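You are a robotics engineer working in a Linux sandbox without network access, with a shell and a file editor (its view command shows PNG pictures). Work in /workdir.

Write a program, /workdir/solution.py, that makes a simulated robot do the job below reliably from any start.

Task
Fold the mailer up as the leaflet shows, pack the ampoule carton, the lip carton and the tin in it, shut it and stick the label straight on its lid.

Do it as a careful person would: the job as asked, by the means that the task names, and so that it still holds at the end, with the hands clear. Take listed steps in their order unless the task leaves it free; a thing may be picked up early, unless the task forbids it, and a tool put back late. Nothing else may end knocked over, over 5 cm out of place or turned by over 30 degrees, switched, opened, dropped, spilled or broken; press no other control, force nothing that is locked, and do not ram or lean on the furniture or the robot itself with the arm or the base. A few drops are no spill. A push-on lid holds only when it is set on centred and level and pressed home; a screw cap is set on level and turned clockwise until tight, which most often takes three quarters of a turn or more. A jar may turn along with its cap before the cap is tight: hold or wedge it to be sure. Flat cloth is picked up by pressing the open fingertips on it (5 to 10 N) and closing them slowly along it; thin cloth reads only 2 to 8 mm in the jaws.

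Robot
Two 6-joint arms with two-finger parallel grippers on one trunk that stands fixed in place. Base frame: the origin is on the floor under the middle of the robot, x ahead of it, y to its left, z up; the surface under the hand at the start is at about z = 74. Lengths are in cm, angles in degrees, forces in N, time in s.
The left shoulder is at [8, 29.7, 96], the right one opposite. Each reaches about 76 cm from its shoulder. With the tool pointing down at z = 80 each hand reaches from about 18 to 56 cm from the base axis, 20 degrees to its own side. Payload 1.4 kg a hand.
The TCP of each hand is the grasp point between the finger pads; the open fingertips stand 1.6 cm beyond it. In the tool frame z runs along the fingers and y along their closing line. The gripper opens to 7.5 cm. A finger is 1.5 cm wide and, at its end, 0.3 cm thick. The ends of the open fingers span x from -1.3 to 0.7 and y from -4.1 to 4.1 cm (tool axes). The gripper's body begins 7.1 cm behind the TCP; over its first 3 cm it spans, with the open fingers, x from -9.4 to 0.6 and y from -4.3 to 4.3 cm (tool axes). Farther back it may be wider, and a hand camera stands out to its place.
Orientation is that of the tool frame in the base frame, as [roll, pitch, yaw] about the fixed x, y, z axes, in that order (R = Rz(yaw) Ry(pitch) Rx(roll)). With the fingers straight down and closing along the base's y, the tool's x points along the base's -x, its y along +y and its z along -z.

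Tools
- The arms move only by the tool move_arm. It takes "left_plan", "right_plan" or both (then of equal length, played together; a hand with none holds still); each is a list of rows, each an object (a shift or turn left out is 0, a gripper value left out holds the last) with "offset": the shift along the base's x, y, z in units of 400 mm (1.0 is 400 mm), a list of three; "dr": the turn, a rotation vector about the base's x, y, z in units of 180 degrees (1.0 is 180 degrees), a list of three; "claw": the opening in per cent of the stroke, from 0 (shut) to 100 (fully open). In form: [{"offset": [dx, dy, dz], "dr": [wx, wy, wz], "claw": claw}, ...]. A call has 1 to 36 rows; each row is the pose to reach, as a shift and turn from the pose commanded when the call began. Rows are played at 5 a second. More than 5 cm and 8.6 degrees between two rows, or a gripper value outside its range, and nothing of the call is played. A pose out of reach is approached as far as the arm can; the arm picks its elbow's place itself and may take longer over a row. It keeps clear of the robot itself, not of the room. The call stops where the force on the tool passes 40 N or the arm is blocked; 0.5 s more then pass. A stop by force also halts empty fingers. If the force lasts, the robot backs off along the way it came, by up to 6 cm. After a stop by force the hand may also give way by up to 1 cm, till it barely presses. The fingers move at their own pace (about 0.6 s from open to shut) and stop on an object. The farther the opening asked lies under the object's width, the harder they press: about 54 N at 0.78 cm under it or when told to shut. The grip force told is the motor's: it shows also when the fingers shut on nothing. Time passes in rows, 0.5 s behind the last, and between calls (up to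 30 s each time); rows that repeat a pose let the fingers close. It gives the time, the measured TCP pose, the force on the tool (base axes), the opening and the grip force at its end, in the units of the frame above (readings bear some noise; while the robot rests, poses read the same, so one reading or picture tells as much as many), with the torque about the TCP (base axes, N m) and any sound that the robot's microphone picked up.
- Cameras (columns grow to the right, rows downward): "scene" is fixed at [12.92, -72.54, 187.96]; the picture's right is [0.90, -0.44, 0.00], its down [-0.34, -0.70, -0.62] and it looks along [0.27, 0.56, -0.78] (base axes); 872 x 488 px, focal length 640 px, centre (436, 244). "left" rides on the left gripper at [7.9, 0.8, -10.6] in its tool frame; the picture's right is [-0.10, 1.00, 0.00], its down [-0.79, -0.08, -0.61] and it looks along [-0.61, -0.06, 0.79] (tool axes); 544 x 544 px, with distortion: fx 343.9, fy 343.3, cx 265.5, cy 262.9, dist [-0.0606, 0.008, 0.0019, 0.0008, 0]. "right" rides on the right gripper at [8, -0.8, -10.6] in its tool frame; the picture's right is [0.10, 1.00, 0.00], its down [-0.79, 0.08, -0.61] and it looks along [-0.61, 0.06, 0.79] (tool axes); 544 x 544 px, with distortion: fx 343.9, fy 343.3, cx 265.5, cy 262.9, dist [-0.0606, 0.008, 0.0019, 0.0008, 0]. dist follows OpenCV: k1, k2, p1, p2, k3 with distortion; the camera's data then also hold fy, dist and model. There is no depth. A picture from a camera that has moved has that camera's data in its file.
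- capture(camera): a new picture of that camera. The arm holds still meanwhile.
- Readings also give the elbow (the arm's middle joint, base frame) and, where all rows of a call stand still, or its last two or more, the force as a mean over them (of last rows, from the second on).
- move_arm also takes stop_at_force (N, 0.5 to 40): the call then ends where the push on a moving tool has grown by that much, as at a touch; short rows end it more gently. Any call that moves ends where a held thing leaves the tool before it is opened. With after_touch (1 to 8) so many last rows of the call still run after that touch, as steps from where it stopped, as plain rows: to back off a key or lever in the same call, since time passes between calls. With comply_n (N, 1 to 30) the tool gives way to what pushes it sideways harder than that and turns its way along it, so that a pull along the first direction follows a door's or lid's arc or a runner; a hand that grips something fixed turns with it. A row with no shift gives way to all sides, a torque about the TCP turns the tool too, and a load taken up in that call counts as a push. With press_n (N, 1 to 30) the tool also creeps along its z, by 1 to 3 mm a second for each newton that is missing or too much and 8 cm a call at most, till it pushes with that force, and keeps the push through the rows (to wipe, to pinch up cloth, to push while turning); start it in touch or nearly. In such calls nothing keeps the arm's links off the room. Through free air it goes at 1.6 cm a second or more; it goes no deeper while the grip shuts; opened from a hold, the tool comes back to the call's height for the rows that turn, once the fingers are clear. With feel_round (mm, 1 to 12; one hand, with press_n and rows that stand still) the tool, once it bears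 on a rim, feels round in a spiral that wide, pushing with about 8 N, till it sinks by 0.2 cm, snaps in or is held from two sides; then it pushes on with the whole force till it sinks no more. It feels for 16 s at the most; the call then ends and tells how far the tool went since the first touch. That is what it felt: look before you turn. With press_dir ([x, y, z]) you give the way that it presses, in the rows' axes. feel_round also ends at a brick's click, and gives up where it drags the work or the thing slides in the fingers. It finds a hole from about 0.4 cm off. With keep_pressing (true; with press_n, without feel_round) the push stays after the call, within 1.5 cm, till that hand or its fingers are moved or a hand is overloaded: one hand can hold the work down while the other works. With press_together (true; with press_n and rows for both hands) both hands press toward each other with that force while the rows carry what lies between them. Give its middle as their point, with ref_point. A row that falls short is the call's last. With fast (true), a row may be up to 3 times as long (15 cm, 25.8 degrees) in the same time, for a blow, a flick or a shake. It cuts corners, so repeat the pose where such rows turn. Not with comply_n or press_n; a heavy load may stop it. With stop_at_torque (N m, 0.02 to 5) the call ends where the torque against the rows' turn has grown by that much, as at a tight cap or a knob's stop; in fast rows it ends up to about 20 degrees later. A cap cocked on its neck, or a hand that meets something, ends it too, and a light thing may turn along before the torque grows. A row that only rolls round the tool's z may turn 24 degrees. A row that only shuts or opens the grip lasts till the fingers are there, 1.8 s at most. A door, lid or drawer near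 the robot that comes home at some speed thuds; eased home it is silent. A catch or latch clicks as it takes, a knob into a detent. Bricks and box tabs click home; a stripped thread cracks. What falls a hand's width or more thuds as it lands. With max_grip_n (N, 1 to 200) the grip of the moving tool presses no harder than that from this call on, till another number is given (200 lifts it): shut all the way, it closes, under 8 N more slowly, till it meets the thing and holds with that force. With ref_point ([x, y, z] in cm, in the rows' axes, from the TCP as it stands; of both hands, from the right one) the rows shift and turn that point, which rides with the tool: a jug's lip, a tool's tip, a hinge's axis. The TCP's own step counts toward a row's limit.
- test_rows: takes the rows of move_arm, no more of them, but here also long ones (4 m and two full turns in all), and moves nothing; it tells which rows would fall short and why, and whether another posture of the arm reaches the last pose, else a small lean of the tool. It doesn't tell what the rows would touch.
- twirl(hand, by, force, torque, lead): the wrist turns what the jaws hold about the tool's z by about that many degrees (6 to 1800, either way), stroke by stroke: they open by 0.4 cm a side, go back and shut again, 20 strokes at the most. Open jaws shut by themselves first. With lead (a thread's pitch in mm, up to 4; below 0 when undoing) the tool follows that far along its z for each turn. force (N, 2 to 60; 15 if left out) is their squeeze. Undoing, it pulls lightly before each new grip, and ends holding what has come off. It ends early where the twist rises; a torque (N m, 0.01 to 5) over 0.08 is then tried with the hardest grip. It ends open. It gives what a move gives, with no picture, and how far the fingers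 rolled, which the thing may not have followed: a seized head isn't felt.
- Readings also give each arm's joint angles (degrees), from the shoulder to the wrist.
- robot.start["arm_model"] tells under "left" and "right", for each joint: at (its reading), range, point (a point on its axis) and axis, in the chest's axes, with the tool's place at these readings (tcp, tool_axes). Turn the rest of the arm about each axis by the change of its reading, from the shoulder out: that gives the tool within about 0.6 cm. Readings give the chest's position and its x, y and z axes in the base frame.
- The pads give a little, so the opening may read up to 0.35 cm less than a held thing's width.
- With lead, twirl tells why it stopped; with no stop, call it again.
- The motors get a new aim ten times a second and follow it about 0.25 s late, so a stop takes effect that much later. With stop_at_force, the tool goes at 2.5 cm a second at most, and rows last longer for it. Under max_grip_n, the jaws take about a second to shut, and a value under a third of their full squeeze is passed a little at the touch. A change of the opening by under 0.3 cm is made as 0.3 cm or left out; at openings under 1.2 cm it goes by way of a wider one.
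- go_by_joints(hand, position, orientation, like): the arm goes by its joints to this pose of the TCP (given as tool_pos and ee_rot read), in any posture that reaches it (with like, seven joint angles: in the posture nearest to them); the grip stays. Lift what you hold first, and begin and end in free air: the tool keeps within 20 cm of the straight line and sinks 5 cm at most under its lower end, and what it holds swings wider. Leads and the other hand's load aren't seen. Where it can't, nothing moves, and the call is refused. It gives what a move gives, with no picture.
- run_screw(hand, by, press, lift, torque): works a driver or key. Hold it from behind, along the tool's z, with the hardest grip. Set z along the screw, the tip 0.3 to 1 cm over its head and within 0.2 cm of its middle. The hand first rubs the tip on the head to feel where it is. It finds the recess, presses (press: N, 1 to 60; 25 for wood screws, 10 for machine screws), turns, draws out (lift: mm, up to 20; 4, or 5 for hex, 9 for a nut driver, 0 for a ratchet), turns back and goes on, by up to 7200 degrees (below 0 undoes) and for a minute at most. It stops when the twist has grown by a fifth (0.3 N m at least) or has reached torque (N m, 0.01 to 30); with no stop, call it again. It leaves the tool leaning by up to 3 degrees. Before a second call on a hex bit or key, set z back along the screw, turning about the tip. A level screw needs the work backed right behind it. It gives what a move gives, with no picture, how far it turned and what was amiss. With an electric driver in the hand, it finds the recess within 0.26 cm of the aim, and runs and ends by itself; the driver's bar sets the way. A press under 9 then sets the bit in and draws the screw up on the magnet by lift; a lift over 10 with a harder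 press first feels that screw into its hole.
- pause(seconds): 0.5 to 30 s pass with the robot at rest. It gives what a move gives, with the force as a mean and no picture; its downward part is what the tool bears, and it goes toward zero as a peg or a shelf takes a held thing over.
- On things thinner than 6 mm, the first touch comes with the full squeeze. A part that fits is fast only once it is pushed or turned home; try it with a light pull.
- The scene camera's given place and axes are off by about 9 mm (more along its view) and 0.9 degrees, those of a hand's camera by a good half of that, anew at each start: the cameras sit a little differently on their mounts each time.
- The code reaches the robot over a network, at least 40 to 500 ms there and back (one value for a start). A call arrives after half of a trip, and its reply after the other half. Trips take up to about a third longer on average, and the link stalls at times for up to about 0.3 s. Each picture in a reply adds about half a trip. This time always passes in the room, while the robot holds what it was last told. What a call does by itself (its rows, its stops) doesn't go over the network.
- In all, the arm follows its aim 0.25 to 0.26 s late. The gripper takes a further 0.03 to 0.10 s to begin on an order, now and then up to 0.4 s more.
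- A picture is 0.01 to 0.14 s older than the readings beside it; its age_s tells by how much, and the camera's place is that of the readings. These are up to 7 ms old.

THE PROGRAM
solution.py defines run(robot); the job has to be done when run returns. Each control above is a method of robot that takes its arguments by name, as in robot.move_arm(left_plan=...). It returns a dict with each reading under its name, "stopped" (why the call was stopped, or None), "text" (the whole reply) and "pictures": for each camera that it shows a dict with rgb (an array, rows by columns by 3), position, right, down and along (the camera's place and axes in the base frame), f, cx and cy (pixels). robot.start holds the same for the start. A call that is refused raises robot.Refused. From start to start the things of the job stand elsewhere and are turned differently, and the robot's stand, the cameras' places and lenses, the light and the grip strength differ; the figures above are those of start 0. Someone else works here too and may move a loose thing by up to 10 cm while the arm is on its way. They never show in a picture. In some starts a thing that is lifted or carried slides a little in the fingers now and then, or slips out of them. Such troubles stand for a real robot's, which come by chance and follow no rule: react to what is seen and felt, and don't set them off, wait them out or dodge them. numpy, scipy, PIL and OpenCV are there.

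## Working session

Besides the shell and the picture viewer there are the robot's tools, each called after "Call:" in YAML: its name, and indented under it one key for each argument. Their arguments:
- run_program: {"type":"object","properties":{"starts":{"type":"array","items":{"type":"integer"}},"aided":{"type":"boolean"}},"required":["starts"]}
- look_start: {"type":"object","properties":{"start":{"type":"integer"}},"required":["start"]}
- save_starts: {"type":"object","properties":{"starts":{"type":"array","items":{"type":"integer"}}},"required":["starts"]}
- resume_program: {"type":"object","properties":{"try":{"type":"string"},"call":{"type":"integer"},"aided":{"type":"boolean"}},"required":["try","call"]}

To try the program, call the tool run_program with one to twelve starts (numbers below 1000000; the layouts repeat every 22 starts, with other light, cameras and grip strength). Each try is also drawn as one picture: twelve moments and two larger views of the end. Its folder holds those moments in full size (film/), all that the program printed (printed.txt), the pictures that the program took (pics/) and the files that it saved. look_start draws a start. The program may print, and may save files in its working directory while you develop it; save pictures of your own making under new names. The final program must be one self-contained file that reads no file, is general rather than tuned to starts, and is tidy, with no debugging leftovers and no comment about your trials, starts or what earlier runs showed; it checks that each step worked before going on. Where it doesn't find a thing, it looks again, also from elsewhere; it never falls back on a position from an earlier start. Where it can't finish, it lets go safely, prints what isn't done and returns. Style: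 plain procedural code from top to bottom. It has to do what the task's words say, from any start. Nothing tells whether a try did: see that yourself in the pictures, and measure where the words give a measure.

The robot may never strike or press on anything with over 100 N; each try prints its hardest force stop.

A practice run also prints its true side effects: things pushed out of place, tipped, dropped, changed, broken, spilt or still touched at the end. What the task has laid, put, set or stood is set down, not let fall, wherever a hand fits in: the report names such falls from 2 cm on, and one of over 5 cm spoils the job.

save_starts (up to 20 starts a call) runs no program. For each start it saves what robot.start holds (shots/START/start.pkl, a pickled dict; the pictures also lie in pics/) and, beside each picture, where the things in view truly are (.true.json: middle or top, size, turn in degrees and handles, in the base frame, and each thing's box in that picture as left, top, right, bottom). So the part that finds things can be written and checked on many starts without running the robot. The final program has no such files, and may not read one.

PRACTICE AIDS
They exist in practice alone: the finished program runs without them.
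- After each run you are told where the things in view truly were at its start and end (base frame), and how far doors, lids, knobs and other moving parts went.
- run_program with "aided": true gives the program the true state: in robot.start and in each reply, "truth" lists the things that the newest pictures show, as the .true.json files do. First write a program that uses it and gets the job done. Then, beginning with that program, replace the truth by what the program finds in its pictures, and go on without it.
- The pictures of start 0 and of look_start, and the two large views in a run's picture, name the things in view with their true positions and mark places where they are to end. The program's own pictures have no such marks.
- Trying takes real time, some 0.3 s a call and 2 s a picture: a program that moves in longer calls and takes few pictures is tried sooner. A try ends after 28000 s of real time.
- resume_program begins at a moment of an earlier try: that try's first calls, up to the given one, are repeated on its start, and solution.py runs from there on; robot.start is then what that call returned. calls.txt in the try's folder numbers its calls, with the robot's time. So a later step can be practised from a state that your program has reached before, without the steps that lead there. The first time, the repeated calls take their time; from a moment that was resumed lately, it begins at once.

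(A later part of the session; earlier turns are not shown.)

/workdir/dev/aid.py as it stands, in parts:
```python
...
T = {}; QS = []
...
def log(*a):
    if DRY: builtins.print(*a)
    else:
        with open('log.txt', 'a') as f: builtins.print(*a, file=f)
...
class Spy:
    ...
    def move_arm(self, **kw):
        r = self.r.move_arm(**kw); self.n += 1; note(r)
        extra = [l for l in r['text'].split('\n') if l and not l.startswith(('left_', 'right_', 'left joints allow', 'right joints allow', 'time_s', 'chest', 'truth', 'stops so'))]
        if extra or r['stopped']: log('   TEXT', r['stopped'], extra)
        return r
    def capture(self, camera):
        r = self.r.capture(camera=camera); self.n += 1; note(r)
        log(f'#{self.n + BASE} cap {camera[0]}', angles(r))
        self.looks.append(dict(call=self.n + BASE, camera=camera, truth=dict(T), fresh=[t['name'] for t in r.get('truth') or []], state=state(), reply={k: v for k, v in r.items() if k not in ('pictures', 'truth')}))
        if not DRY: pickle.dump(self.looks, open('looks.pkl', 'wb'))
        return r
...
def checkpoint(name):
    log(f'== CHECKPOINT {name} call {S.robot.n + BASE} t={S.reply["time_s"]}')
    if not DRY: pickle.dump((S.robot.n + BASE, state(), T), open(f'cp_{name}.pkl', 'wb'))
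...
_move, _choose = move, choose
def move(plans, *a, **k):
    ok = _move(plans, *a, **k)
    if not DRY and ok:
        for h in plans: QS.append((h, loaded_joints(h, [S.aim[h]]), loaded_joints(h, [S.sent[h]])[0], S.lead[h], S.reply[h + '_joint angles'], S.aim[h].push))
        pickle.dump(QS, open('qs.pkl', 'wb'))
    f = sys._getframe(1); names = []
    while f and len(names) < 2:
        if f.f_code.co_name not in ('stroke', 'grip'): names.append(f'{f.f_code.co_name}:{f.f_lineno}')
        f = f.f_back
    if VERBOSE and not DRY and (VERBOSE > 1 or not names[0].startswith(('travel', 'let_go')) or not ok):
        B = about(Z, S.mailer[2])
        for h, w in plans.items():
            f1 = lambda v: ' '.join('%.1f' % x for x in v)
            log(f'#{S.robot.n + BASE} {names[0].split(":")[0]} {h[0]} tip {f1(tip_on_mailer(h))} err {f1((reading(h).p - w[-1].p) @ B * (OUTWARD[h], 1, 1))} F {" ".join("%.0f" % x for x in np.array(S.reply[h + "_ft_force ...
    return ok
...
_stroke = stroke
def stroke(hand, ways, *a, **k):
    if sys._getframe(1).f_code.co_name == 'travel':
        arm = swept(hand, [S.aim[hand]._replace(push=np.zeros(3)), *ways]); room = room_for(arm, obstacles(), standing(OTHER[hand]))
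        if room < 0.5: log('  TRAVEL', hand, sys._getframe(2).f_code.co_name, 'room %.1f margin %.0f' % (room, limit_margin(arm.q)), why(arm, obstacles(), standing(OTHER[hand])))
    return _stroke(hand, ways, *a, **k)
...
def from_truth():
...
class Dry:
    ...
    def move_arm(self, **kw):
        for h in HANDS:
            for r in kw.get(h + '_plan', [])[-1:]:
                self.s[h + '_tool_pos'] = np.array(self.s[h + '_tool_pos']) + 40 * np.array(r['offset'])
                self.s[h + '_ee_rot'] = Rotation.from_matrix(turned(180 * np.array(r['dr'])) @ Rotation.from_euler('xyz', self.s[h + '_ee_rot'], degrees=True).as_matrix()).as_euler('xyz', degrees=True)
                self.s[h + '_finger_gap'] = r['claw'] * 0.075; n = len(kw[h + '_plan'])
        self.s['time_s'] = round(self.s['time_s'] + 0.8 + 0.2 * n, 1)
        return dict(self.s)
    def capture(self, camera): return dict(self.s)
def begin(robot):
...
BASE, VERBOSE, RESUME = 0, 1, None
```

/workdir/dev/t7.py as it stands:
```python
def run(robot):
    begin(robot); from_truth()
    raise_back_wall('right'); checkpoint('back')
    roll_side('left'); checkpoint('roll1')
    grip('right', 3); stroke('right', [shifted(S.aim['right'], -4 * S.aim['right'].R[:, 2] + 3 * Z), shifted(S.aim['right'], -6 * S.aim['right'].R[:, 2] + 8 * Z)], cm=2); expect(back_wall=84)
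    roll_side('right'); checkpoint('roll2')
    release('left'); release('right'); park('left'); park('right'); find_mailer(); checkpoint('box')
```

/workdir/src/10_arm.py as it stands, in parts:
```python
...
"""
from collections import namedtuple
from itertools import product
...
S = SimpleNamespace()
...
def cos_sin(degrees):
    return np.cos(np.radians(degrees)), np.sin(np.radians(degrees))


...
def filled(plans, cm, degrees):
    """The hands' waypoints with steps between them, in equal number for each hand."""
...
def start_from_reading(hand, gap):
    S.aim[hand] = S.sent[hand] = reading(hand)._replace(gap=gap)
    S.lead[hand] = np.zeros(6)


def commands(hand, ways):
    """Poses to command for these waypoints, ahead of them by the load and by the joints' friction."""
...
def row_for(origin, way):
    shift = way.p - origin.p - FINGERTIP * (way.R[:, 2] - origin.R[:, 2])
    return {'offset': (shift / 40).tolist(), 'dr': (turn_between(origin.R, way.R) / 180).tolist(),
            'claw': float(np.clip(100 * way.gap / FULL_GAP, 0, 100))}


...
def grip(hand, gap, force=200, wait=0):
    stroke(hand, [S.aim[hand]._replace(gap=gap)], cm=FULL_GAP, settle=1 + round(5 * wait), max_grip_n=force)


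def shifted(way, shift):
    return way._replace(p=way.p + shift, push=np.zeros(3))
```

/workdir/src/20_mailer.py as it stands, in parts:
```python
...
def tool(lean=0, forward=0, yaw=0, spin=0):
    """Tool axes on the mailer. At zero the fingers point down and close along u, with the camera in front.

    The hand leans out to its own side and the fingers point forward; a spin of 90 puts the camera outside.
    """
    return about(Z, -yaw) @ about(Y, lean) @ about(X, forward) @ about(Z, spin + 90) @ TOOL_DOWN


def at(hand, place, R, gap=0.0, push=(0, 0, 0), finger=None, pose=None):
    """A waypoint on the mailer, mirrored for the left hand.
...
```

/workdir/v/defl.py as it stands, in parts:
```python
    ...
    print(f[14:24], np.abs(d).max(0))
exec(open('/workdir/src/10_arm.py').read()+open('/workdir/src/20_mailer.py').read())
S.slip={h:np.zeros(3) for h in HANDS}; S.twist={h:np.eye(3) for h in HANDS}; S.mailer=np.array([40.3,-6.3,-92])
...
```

```bash
cd /workdir; python3 - <<'EOF'
p='/workdir/src/10_arm.py'; s=open(p).read()
i=s.index('def move(plans'); j=s.index('def stroke(')
s=s[:i]+'''def move(plans, cm=3.5, degrees=7, settle=1, carrying=False, **options):
    """Takes the hands through their waypoints together. Tells whether they went without a stop.

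    Card that slides off a finger also stops a call; unless a thing is being carried, the hands then go on.
    """
    dense = filled({hand: [S.aim[hand], *ways] for hand, ways in plans.items()}, cm, degrees)
    rows = {hand: commands(hand, ways) for hand, ways in dense.items()}
    rows = {hand: ways + ways[-1:] * settle for hand, ways in rows.items()}
    for _ in range(20):
        rows = filled({hand: [S.sent[hand], *ways[1:]] for hand, ways in rows.items()}, 4.6, 8.3)
        S.reply = S.robot.move_arm(**{hand + '_plan': [row_for(ways[0], w) for w in ways[1:37]]
                                      for hand, ways in rows.items()}, **options)
        stopped = S.reply['stopped'] or ''
        if stopped or 'out of reach' in S.reply['text']:
            for hand in plans:
                start_from_reading(hand, S.aim[hand].gap)
            if carrying or 'left the tool' not in stopped:
                return False
            rows = {hand: ways[int(re.search(r'row (\\d+)', stopped)[1]) - 1:] for hand, ways in rows.items()}
            continue
        rows = {hand: ways[min(36, len(ways) - 1):] for hand, ways in rows.items()}
        S.sent.update({hand: ways[0] for hand, ways in rows.items()})
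        if len(rows[next(iter(rows))]) == 1:
            S.aim.update({hand: ways[-1] for hand, ways in plans.items()})
            return True
    return False


'''+s[j:]
s=s.replace('from collections import namedtuple','import re\nfrom collections import namedtuple')
open(p,'w').write(s)
p='/workdir/dev/aid.py'; s=open(p).read()
s=s.replace("log('   TEXT', r['stopped'], extra)","log('   TEXT', (r['stopped'] or '')[:75], [e[:150] for e in extra if not e.startswith('stopped')], r['left_ft_force'], r['right_ft_force'])")
open(p,'w').write(s)
EOF
sed -i "s/raise_back_wall('right'); checkpoint('back')/stroke('right', [S.aim['right']._replace(push=-9 * Z)])/" dev/t7.py; dev/mk dev/t7.py -r runs/044_start1/cp_back.pkl -d 1 -v | grep -v "time_s"
```

```text
--- start 1
  choose roll_side l {'forward': 24} cost 4.5 margin 31 q3 107 strain 0 room 0.4 (0.0s) cloud 0.4 ball 44 row 2/20 at [-29.  -1.   2.] table 4.2 beam 6.0 arm 7.8
  choose roll_side r {'forward': 28} cost 0.0 margin 23 q3 129 strain 0 room 2.1 (0.0s) 
dry ok 71.8 s 50 calls 7 looks
```

Call:
resume_program:
  try: "runs/044_start1"
  call: 240
  aided: true

```text
start 1: the program ran to its end; ended at 444 s after 50 calls; force stops 0; side effects: none; picture: runs/045_start1/film.png
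truly, at the start (base frame, cm): mailer middle [40.7, -3.7, 74.1], turned -99.0 degrees; ampoule carton middle [54.5, 28.5, 75.2], turned -88.0 degrees; mailer inside top [41.1, -3.8, 74.3], turned -99.0 degrees; lip carton middle [36.5, 28.5, 75.2], turned -88.0 degrees; tin middle [43.8, 28.5, 75.2], turned -90.0 degrees; label middle [47.0, -42.6, 81.5], turned -90.0 degrees; label feeder middle [51.3, -42.6, 77.7], turned -90.0 degrees; mailer right inner wall middle [37.5, -24.7, 74.1], turned to 0.0 degrees (shut 90.0, open 0.0); mailer right wall top middle [38.1, -21.0, 74.1], turned to 0.0 degrees (shut 90.0, open 0.0); goods tray middle [47.0, 28.5, 74.6], turned -90.0 degrees; mailer right outer wall middle [38.7, -17.3, 74.1], turned to -0.0 degrees (shut 90.0, open 0.0); mailer right front ear middle [30.0, -14.8, 74.1], turned to -0.0 degrees (shut 90.0, open 0.0); mailer right back ear middle [47.6, -17.4, 74.1], turned to 0.0 degrees (shut 90.0, open 0.0); mailer left inner wall middle [43.9, 17.2, 74.1], turned to 0.0 degrees (shut 90.0, open 0.0); mailer left front ear middle [33.8, 10.0, 74.1], turned to -0.0 degrees (shut 90.0, open 0.0); mailer left wall top middle [43.4, 13.6, 74.1], turned to 0.0 degrees (shut 90.0, open 0.0)
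truly, at the end (base frame, cm): mailer middle [30.4, -9.3, 78.3], turned -94.0 degrees; ampoule carton middle [54.5, 28.5, 75.2], turned -88.0 degrees; lip carton middle [36.5, 28.5, 75.2], turned -88.0 degrees; tin middle [43.8, 28.5, 75.2], turned -90.0 degrees; label middle [47.0, -42.6, 81.5], turned -90.0 degrees; mailer right wall top middle [33.5, -24.1, 82.1], turned to 39.5 degrees (shut 90.0, open 0.0); mailer right inner wall middle [35.0, -21.1, 83.3], turned to 64.3 degrees (shut 90.0, open 0.0); mailer right front ear middle [29.9, -19.3, 83.1], turned to 89.5 degrees (shut 90.0, open 0.0); mailer right outer wall middle [31.5, -21.8, 80.1], turned to 51.4 degrees (shut 90.0, open 0.0); mailer front wall middle [28.8, -9.2, 84.9], turned to 85.4 degrees (shut 90.0, open 0.0); mailer right back ear middle [36.8, -20.2, 76.7], turned to 80.1 degrees (shut 90.0, open 0.0); mailer left wall top middle [35.5, 5.0, 82.1], turned to 46.7 degrees (shut 90.0, open 0.0); mailer right lid wing middle [45.7, -22.1, 74.2], turned to 0.3 degrees (shut 90.0, open 0.0); goods tray middle [47.0, 28.5, 74.6], turned -90.0 degrees; mailer back wall middle [37.7, -9.8, 74.2], turned to 47.3 degrees (shut 90.0, open 0.0); mailer left inner wall middle [36.5, 1.8, 83.2], turned to 60.3 degrees (shut 90.0, open 0.0)
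truly, parts that move: mailer right inner wall turns from 90 (shut) to 0 (open) degrees: 0 at the start, 0 to 112.2 on the way, 64.3 at the end; mailer right wall top turns from 90 (shut) to 0 (open) degrees: 0 at the start, 0 to 80 on the way, 39.5 at the end; mailer right outer wall turns from 90 (shut) to 0 (open) degrees: -0 at the start, -0 to 90.6 on the way, 51.4 at the end; mailer right front ear turns from 90 (shut) to 0 (open) degrees: -0 at the start, -0 to 95 on the way, 89.5 at the end; mailer right back ear turns from 90 (shut) to 0 (open) degrees: 0 at the start, 0 to 95.8 on the way, 80.1 at the end; mailer left inner wall turns from 90 (shut) to 0 (open) degrees: 0 at the start, 0 to 111.8 on the way, 60.3 at the end; mailer left front ear turns from 90 (shut) to 0 (open) degrees: -0 at the start, -0 to 94.1 on the way, 89.4 at the end; mailer left wall top turns from 90 (shut) to 0 (open) degrees: 0 at the start, 0 to 97.8 on the way, 46.7 at the end
```

```bash
cd /workdir; dev/lg - | cut -c1-290
```

```text
runs/045_start1
#241 run r tip 9.6 3.8 4.5 err -0.4 -0.5 -0.1 F 1 -2 12 g0.22 | 37.9,-7.0,-92 t0 bw:86 fw:86 lbe:96 lfe:92 rbe:89 rfe:92 rwT:9
  choose roll_side l {'forward': 24} cost 4.5 margin 31 q3 107 strain 0 room 0.4 (0.0s) cloud 0.4 ball 44 row 2/20 at [-29.  -1.   2.] table 4.2 beam 6.0 arm 7.8
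#243 cap l 37.9,-7.0,-92 t0 bw:86 fw:86 liw:10 rbe:89 rfe:92 riw:13 rwT:9
#244 roll_side l tip 22.5 -0.9 0.7 err 0.1 -0.2 -0.3 F 3 1 3 g0.0 | 37.9,-7.0,-92 t0 bw:86 liw:13 lwT:15 rbe:89 rfe:92 riw:13 rwT:9
#245 roll_side l tip 21.2 -0.8 3.4 err 0.1 -0.1 -0.2 F 0 2 -2 g0.0 | 37.9,-7.0,-92 t0 bw:86 liw:15 low:7 lwT:19 rbe:89 rfe:92 riw:13 rwT:9
#246 roll_side l tip 19.8 -0.8 5.0 err 0.2 -0.1 -0.6 F 2 0 3 g2.48 | 37.9,-7.0,-92 t0 bw:86 liw:21 low:18 lwT:27 rbe:89 rfe:92 riw:13 rwT:9
#247 roll_side l tip 18.2 -0.8 5.9 err 0.3 -0.1 -0.5 F 3 1 2 g5.0 | 37.9,-7.0,-92 t0 bw:86 lfe:92 liw:22 low:33 lwT:28 rbe:89 rfe:92 rwT:9
#248 roll_side l tip 15.9 -0.7 6.6 err 0.1 -0.0 -0.2 F 2 1 -3 g7.34 | 37.9,-7.0,-91 t0 lbe:96 lfe:92 liw:22 low:51 lwT:27 rbe:89 rfe:92 rwT:9
#249 roll_side l tip 12.9 -0.5 7.7 err 0.0 0.2 0.2 F 3 -2 -1 g7.34 | 37.9,-7.0,-91 t0 lbe:96 lfe:92 liw:20 low:68 lwT:26 rbe:89 rfe:92
#250 roll_side l tip 8.9 -0.4 7.3 err 0.0 0.3 0.4 F 3 -2 4 g7.36 | 37.9,-7.0,-91 t0 lbe:96 lfe:92 liw:20 low:88 lwT:26 rbe:89 rfe:92
#251 roll_side l tip 8.3 -0.4 6.7 err 0.1 0.3 0.5 F 3 -1 -3 g6.76 | 37.9,-7.0,-91 t0 lbe:96 lfe:94 liw:26 low:91 lwT:39 rbe:89 rfe:92
#252 roll_side l tip 7.8 -0.2 6.0 err -0.3 0.5 0.7 F 2 -0 -2 g5.86 | 37.9,-7.1,-91 t0 lbe:96 lfe:94 liw:27 low:91 lwT:61 rbe:89 rfe:92
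#253 roll_side l tip 7.9 -0.2 5.0 err -0.3 0.5 0.5 F 4 -3 4 g4.72 | 37.8,-7.1,-91 t0 lbe:96 lfe:94 liw:26 low:91 lwT:86 rbe:89 rfe:92 rwT:9
#254 roll_side l tip 8.3 -0.3 4.3 err -0.5 0.4 0.6 F 5 -4 3 g3.38 | 37.8,-7.1,-91 t0 lbe:94 lfe:94 liw:42 low:90 lwT:97 rbe:90 rfe:92 rwT:9
#255 roll_side l tip 8.9 -0.3 3.9 err -0.5 0.4 1.3 F 4 -5 7 g1.98 | 37.8,-7.2,-91 t0 lbe:91 lfe:90 liw:63 low:90 lwT:98 rbe:90 rfe:92 rwT:9
#256 cap l 37.8,-7.2,-91 t0 lbe:91 lfe:90 liw:63 low:90 lwT:98 rbe:90 rfe:92 rwT:9
#257 roll_side l tip 9.0 -0.3 2.3 err -0.6 0.0 0.7 F -0 -0 12 g2.48 | 37.8,-7.2,-91 t0 lbe:89 lfe:89 liw:64 low:89 lwT:98 rbe:90 rfe:92 rwT:9
#258 roll_side l tip 9.6 -0.3 2.2 err -0.0 -0.0 0.6 F 0 -0 13 g0.86 | 37.8,-7.3,-91 t0 lbe:90 lfe:90 liw:112 low:90 lwT:68 rbe:90 rfe:92 rwT:9
['stopped', 'text', 'time_s', 'left_tool_pos', 'left_ee_rot', 'left_ft_force', 'left_mean force', 'left_moment', 'left_finger_gap', 'left_grasp_force', 'left_joint angles', 'left_elbow', 'right_tool_p
#259 roll_side l tip 9.6 -0.5 2.1 err -0.0 -0.2 0.5 F -1 2 20 g0.86 | 37.8,-7.3,-91 t0 lbe:90 lfe:90 liw:112 low:90 lwT:68 rbe:90 rfe:92 rwT:9
#260 cap l 37.8,-7.3,-91 t0 lbe:90 lfe:90 liw:112 low:90 lwT:68 rbe:90 rfe:92 rwT:9
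== CHECKPOINT roll1 call 260 t=397.9
#261 run r tip 10.1 2.5 2.7 err 0.3 -1.7 -1.9 F -1 1 6 g3.02 | 37.8,-7.3,-91 t0 lbe:90 lfe:90 liw:111 low:90 lwT:69 rbe:90 rfe:87 rwT:9
#262 run r tip 9.8 -0.9 15.9 err -0.0 -0.0 0.2 F 1 1 -2 g3.02 | 37.8,-7.3,-91 t0 bw:82 fw:86 lbe:90 lfe:90 liw:110 low:90 lwT:70 rfe:82
#264 cap r 37.8,-7.3,-91 t0 bw:82 fw:86 lbe:90 lfe:90 liw:110 low:90 lwT:70 riw:13 rwT:9
#265 roll_side r tip 22.5 -0.6 1.1 err 0.2 0.1 0.1 F 4 2 -2 g0.0 | 37.8,-7.3,-91 t0 fw:86 lbe:90 lfe:90 liw:110 low:90 lwT:70 riw:17 rwT:13
#266 roll_side r tip 21.1 -0.9 3.3 err -0.0 -0.2 -0.3 F 2 0 -2 g0.0 | 37.8,-7.3,-91 t1 fw:86 lbe:90 lfe:90 liw:110 low:90 lwT:70 rfe:82 riw:21 row:7 rwT:17
#267 roll_side r tip 19.7 -0.9 5.3 err 0.1 -0.2 -0.4 F 1 0 -2 g2.52 | 37.8,-7.3,-91 t1 fw:86 lbe:90 lfe:90 liw:110 low:90 lwT:71 rfe:82 riw:25 row:21 rwT:20
#268 roll_side r tip 18.3 -0.7 6.3 err 0.3 -0.0 -0.1 F 2 1 0 g5.0 | 37.8,-7.3,-90 t1 lbe:90 lfe:90 liw:110 low:90 lwT:70 rbe:83 rfe:82 riw:24 row:37 rwT:20
#269 roll_side r tip 15.9 -0.7 7.1 err 0.1 0.0 0.2 F 4 3 -3 g7.28 | 37.8,-7.3,-90 t1 lbe:90 lfe:90 liw:110 low:90 lwT:70 rbe:83 rfe:84 riw:24 row:55 rwT:20
#270 roll_side r tip 12.9 -0.6 7.8 err 0.1 0.1 0.3 F 3 2 -3 g7.3 | 37.8,-7.3,-90 t1 lbe:90 lfe:90 liw:110 low:90 lwT:70 rbe:86 rfe:87 riw:24 row:71 rwT:20
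#271 roll_side r tip 9.0 -0.7 7.1 err 0.1 -0.0 0.2 F 4 -0 4 g7.3 | 37.8,-7.3,-90 t0 lbe:90 lfe:90 liw:110 low:90 lwT:70 rbe:90 rfe:90 riw:26 row:90 rwT:23
#272 roll_side r tip 8.3 -0.3 6.7 err -0.0 0.4 0.5 F 3 -1 -1 g6.8 | 37.8,-7.2,-90 t0 lbe:90 lfe:90 liw:110 low:90 lwT:70 rbe:92 rfe:94 riw:34 row:91 rwT:36
#273 roll_side r tip 8.0 0.0 6.2 err -0.1 0.7 0.8 F 1 3 -3 g5.92 | 37.9,-7.2,-90 t0 lbe:90 lfe:90 liw:110 low:90 lwT:70 rbe:92 rfe:95 riw:34 row:91 rwT:55
#274 roll_side r tip 7.9 0.1 5.4 err -0.3 0.8 0.9 F 1 -1 -1 g4.76 | 37.9,-7.2,-90 t0 lbe:90 lfe:90 liw:110 low:90 lwT:70 rbe:93 rfe:94 riw:36 row:91 rwT:77
#275 roll_side r tip 8.3 0.2 4.3 err -0.4 0.9 0.6 F 3 -2 3 g3.4 | 37.9,-7.2,-90 t0 lbe:90 lfe:90 liw:110 low:90 lwT:70 rbe:91 rfe:92 riw:62 row:90 rwT:80
#276 roll_side r tip 9.0 0.2 3.2 err -0.5 0.9 0.6 F 2 -2 4 g2.04 | 37.9,-7.2,-90 t0 lbe:90 lfe:90 liw:110 low:90 lwT:71 rbe:89 rfe:90 riw:87 row:89 rwT:79
#277 cap r 37.9,-7.2,-90 t0 fw:86 lfe:90 liw:110 low:90 lwT:71 rfe:90 riw:87 row:89 rwT:79
#278 roll_side r tip 9.3 -1.3 0.8 err -0.3 -1.0 -0.8 F -2 -0 4 g2.36 | 37.9,-7.2,-90 t0 fw:86 lfe:90 liw:109 low:90 lwT:71 rfe:89 riw:93 row:89 rwT:77
#279 roll_side r tip 9.7 -1.2 0.8 err 0.1 -0.9 -0.8 F -1 0 6 g0.84 | 37.9,-7.2,-90 t0 fw:86 lfe:90 liw:109 low:90 lwT:71 rfe:90 riw:112 row:90 rwT:68
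['stopped', 'text', 'time_s', 'left_tool_pos', 'left_ee_rot', 'left_ft_force', 'left_mean force', 'left_moment', 'left_finger_gap', 'left_grasp_force', 'left_joint angles', 'left_elbow', 'right_tool_p
#280 roll_side r tip 9.7 -1.5 0.6 err 0.1 -1.2 -1.0 F -1 1 12 g0.84 | 37.9,-7.2,-90 t0 fw:86 lfe:90 liw:109 low:90 lwT:71 rfe:90 riw:112 row:90 rwT:68
#281 cap r 37.9,-7.2,-90 t0 fw:86 lfe:90 liw:109 low:90 lwT:71 rfe:90 riw:112 row:90 rwT:68
== CHECKPOINT roll2 call 281 t=426.4
#282 release l tip 9.6 -0.1 2.3 err -0.0 0.2 0.7 F 5 -4 -1 g0.86 | 37.9,-7.2,-90 t0 fw:86 lfe:90 liw:109 low:90 lwT:71 rfe:90 riw:112 row:90 rwT:68
#283 release l tip 9.6 -0.1 2.3 err -0.0 0.2 0.7 F 0 0 0 g3.96 | 37.9,-7.2,-90 t0 fw:86 lfe:90 liw:109 low:90 lwT:69 rfe:90 riw:112 row:90 rwT:68
#284 release l tip 9.6 -0.2 8.7 err -0.0 0.1 0.1 F -0 -0 -2 g3.96 | 37.9,-7.2,-90 t0 fw:86 lfe:90 liw:109 low:90 lwT:69 rfe:90 riw:112 row:90 rwT:68
#285 release r tip 9.9 -0.5 1.7 err 0.3 -0.2 0.1 F 0 -2 -2 g0.84 | 38.6,-7.4,-91 t2 fw:86 lfe:90 liw:109 low:90 lwT:69 rfe:90 riw:112 row:90 rwT:68
#286 release r tip 9.8 -0.2 1.8 err 0.2 0.1 0.2 F 1 1 0 g4.04 | 38.7,-8.8,-90 t1 fw:86 lfe:90 liw:109 low:90 lwT:69 rfe:89 riw:92 row:88 rwT:60
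#287 release r tip 9.9 -0.3 8.7 err 0.3 -0.0 0.1 F 0 0 -4 g3.96 | 37.7,-9.5,-89 t21 fw:86 lfe:90 liw:109 low:90 lwT:69 rfe:89 riw:93 row:88 rwT:57
#290 cap s 30.4,-9.3,-94 t47 bw:47 fw:85 liw:60 low:50 lwT:47 rbe:80 rfe:90 riw:64 row:51 rwT:40
== CHECKPOINT box call 290 t=444.1
```

```bash
cd /workdir
cat > dev/t8.py <<'EOF'
def edge_of(side):
    o, t, i = (T[f'mailer {side} {n}']['now'] for n in ('outer wall', 'wall top', 'inner wall'))
    d = lambda a: np.array(cos_sin(a))
    return (o, t, i), (np.array([10.33, 0.15]) + 6.79 * d(o) + 0.68 * d(o + t) + 6.55 * d(o + t + i)).round(2)
def run(robot):
    global VERBOSE
    begin(robot); from_truth(); h = 'left'; VERBOSE = 0
    def say(tag):
        S.robot.capture(camera=h); log(tag, S.reply[h + '_finger_gap'], S.reply[h + '_grasp_force'], S.reply[h + '_ft_force'], *edge_of(h))
    say('start')
    stroke(h, [S.aim[h]._replace(push=-4 * Z)]); say('eased')
    for f in (25, 12, 6, 3): grip(h, 0, force=f); say(f'force {f}')
    for g in (1.2, 1.5): grip(h, g); say(f'gap {g}')
    grip(h, 0, force=8); say('again 8')
    grip(h, 3.5); say('open')
    stroke(h, [shifted(S.aim[h], 8 * Z)], cm=2.5); say('up')
    R = tool(0, 15, spin=90)
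    R = tool(0, 15, yaw=60)
    stroke(h, [at(h, (9.8, -0.5, 10), R)], cm=2.5); say('over')
    for f in (0, 6, 14, 24):
        stroke(h, [at(h, (9.8, -0.5, 7.3), R, push=-f * Z)], cm=0.8); say(f'press {f}')
    stroke(h, [at(h, (9.8, -0.5, 11), R)]); say('off')
    checkpoint('seated')
EOF
dev/mk dev/t8.py -r runs/045_start1/cp_roll1.pkl -d 1 | tail -1
```

```text
dry ok 23.2 s 33 calls 17 looks
```

Call:
resume_program:
  try: "runs/045_start1"
  call: 260
  aided: true

```text
start 1: the program ran to its end; ended at 423 s after 33 calls; force stops 0; side effects: gift right back ear is still touched; picture: runs/046_start1/film.png
truly, at the start (base frame, cm): mailer middle [40.7, -3.7, 74.1], turned -99.0 degrees; ampoule carton middle [54.5, 28.5, 75.2], turned -88.0 degrees; mailer inside top [41.1, -3.8, 74.3], turned -99.0 degrees; lip carton middle [36.5, 28.5, 75.2], turned -88.0 degrees; tin middle [43.8, 28.5, 75.2], turned -90.0 degrees; label middle [47.0, -42.6, 81.5], turned -90.0 degrees; label feeder middle [51.3, -42.6, 77.7], turned -90.0 degrees; mailer right inner wall middle [37.5, -24.7, 74.1], turned to 0.0 degrees (shut 90.0, open 0.0); mailer right wall top middle [38.1, -21.0, 74.1], turned to 0.0 degrees (shut 90.0, open 0.0); goods tray middle [47.0, 28.5, 74.6], turned -90.0 degrees; mailer right outer wall middle [38.7, -17.3, 74.1], turned to -0.0 degrees (shut 90.0, open 0.0); mailer right front ear middle [30.0, -14.8, 74.1], turned to -0.0 degrees (shut 90.0, open 0.0); mailer right back ear middle [47.6, -17.4, 74.1], turned to 0.0 degrees (shut 90.0, open 0.0); mailer left inner wall middle [43.9, 17.2, 74.1], turned to 0.0 degrees (shut 90.0, open 0.0); mailer left front ear middle [33.8, 10.0, 74.1], turned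 to -0.0 degrees (shut 90.0, open 0.0); mailer left wall top middle [43.4, 13.6, 74.1], turned to 0.0 degrees (shut 90.0, open 0.0)
truly, at the end (base frame, cm): mailer middle [37.9, -7.2, 74.2], turned -91.0 degrees; ampoule carton middle [54.5, 28.5, 75.2], turned -88.0 degrees; mailer inside top [38.3, -7.3, 74.3], turned -91.0 degrees; lip carton middle [36.5, 28.5, 75.2], turned -88.0 degrees; tin middle [43.8, 28.5, 75.2], turned -90.0 degrees; label middle [47.0, -42.6, 81.5], turned -90.0 degrees; mailer right back ear middle [41.0, -17.3, 77.6], turned to 89.8 degrees (shut 90.0, open 0.0); mailer left inner wall middle [38.0, 4.1, 80.9], turned to 66.0 degrees (shut 90.0, open 0.0); mailer right front ear middle [34.3, -17.1, 77.6], turned to 92.1 degrees (shut 90.0, open 0.0); mailer right outer wall middle [37.6, -21.0, 74.2], turned to 0.1 degrees (shut 90.0, open 0.0); mailer left lid wing middle [44.6, 4.4, 86.4], turned to 0.2 degrees (shut 90.0, open 0.0); mailer right lid wing middle [44.2, -19.1, 86.4], turned to 0.3 degrees (shut 90.0, open 0.0); mailer left wall top middle [38.1, 7.4, 79.7], turned to 48.4 degrees (shut 90.0, open 0.0); mailer left front ear middle [34.7, 2.8, 77.6], turned to 90.0 degrees (shut 90.0, open 0.0); mailer right wall top middle [37.6, -24.7, 74.2], turned to 9.3 degrees (shut 90.0, open 0.0); mailer left back ear middle [41.4, 2.7, 77.6], turned to 90.4 degrees (shut 90.0, open 0.0)
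truly, parts that move: mailer right inner wall turns from 90 (shut) to 0 (open) degrees: 0 at the start, 0 to 13.2 on the way, 13.2 at the end; mailer right wall top turns from 90 (shut) to 0 (open) degrees: 0 at the start, 0 to 9.3 on the way, 9.3 at the end; mailer right outer wall turns from 90 (shut) to 0 (open) degrees: -0 at the start, -0 to 0.2 on the way, 0.1 at the end; mailer right front ear turns from 90 (shut) to 0 (open) degrees: -0 at the start, -0 to 92.2 on the way, 92.1 at the end; mailer right back ear turns from 90 (shut) to 0 (open) degrees: 0 at the start, 0 to 90.2 on the way, 89.8 at the end; mailer left inner wall turns from 90 (shut) to 0 (open) degrees: 0 at the start, 0 to 111.8 on the way, 66 at the end; mailer left front ear turns from 90 (shut) to 0 (open) degrees: -0 at the start, -0 to 94.1 on the way, 90 at the end; mailer left wall top turns from 90 (shut) to 0 (open) degrees: 0 at the start, 0 to 97.8 on the way, 48.4 at the end
```

```bash
cd /workdir; dev/lg - | grep -v " cap " | cut -c1-290
```

```text
runs/046_start1
start 0.86 37.2 [1.8, -1.8, 19.0] (90.0, 68.3, 111.7) [9.7  0.64]
eased 0.86 36.7 [-2.3, 2.2, 3.7] (90.0, 68.4, 111.6) [9.7  0.64]
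force 25 0.86 36.4 [-2.3, 2.4, 3.9] (90.0, 68.4, 111.6) [9.7  0.64]
force 12 0.86 36.9 [-2.8, 3.5, 4.0] (90.0, 68.4, 111.6) [9.7  0.64]
force 6 0.86 36.9 [-1.7, 3.0, 3.7] (90.0, 68.4, 111.6) [9.7  0.64]
force 3 0.86 36.8 [-1.2, 2.0, 4.4] (90.0, 68.5, 111.6) [9.71 0.64]
gap 1.2 1.16 0.5 [0.8, -0.7, -0.5] (89.9, 69.4, 108.9) [9.5  0.63]
gap 1.5 1.46 0.0 [0.6, -0.5, -0.1] (89.8, 69.4, 108.9) [9.5  0.64]
again 8 0.88 17.7 [1.3, -1.5, 0.6] (90.0, 69.5, 110.5) [9.69 0.63]
open 3.5 0.2 [0.7, -1.8, 0.1] (89.0, 69.6, 96.3) [8.11 0.86]
up 3.48 0.1 [2.7, -1.8, -2.8] (51.2, 51.8, 63.6) [8.06 7.62]
over 0.0 41.0 [-4.3, 3.6, -0.1] (51.2, 51.8, 63.6) [8.06 7.62]
press 0 0.0 40.6 [-0.5, -0.5, 3.5] (50.6, 53.4, 65.2) [8.04 7.28]
press 6 0.0 40.8 [-0.4, 0.1, 7.9] (51.0, 53.4, 65.2) [7.99 7.27]
press 14 0.0 41.2 [-1.2, 2.1, 14.4] (51.1, 52.5, 66.1) [7.99 7.27]
press 24 0.0 41.3 [-1.2, 0.8, 26.4] (51.8, 47.1, 71.7) [7.96 7.23]
off 0.0 41.2 [0.7, -0.6, -1.7] (51.8, 48.4, 66.0) [8.05 7.72]
== CHECKPOINT seated call 293 t=423.0
```

```bash
cd /workdir; ls runs/046_start1/pics/*left.png | tr '\n' ' '; python3 - <<'EOF'
import cv2,glob,numpy as np
f=sorted(glob.glob('/workdir/runs/046_start1/pics/*left.png'))
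ims=[cv2.imread(f[i]) for i in (0,7,9,10)]
g=lambda im: np.clip((im/255.)**0.55*300,0,255).astype(np.uint8)[::-1,::-1]
cv2.imwrite('/workdir/v/a.png',np.vstack([np.hstack([cv2.resize(g(i)[110:470,90:450],None,fx=2,fy=2,interpolation=cv2.INTER_CUBIC) for i in ims[k:k+2]]) for k in (0,2)]))
EOF
```

```text
runs/046_start1/pics/311_left.png runs/046_start1/pics/312_left.png runs/046_start1/pics/314_left.png runs/046_start1/pics/316_left.png runs/046_start1/pics/318_left.png runs/046_start1/pics/320_left.png runs/046_start1/pics/322_left.png runs/046_start1/pics/324_left.png runs/046_start1/pics/326_left.png runs/046_start1/pics/328_left.png runs/046_start1/pics/331_left.png runs/046_start1/pics/333_left.png runs/046_start1/pics/335_left.png runs/046_start1/pics/337_left.png runs/046_start1/pics/339_left.png runs/046_start1/pics/341_left.png runs/046_start1/pics/343_left.png runs/046_start1/pics/345_left.png 
```

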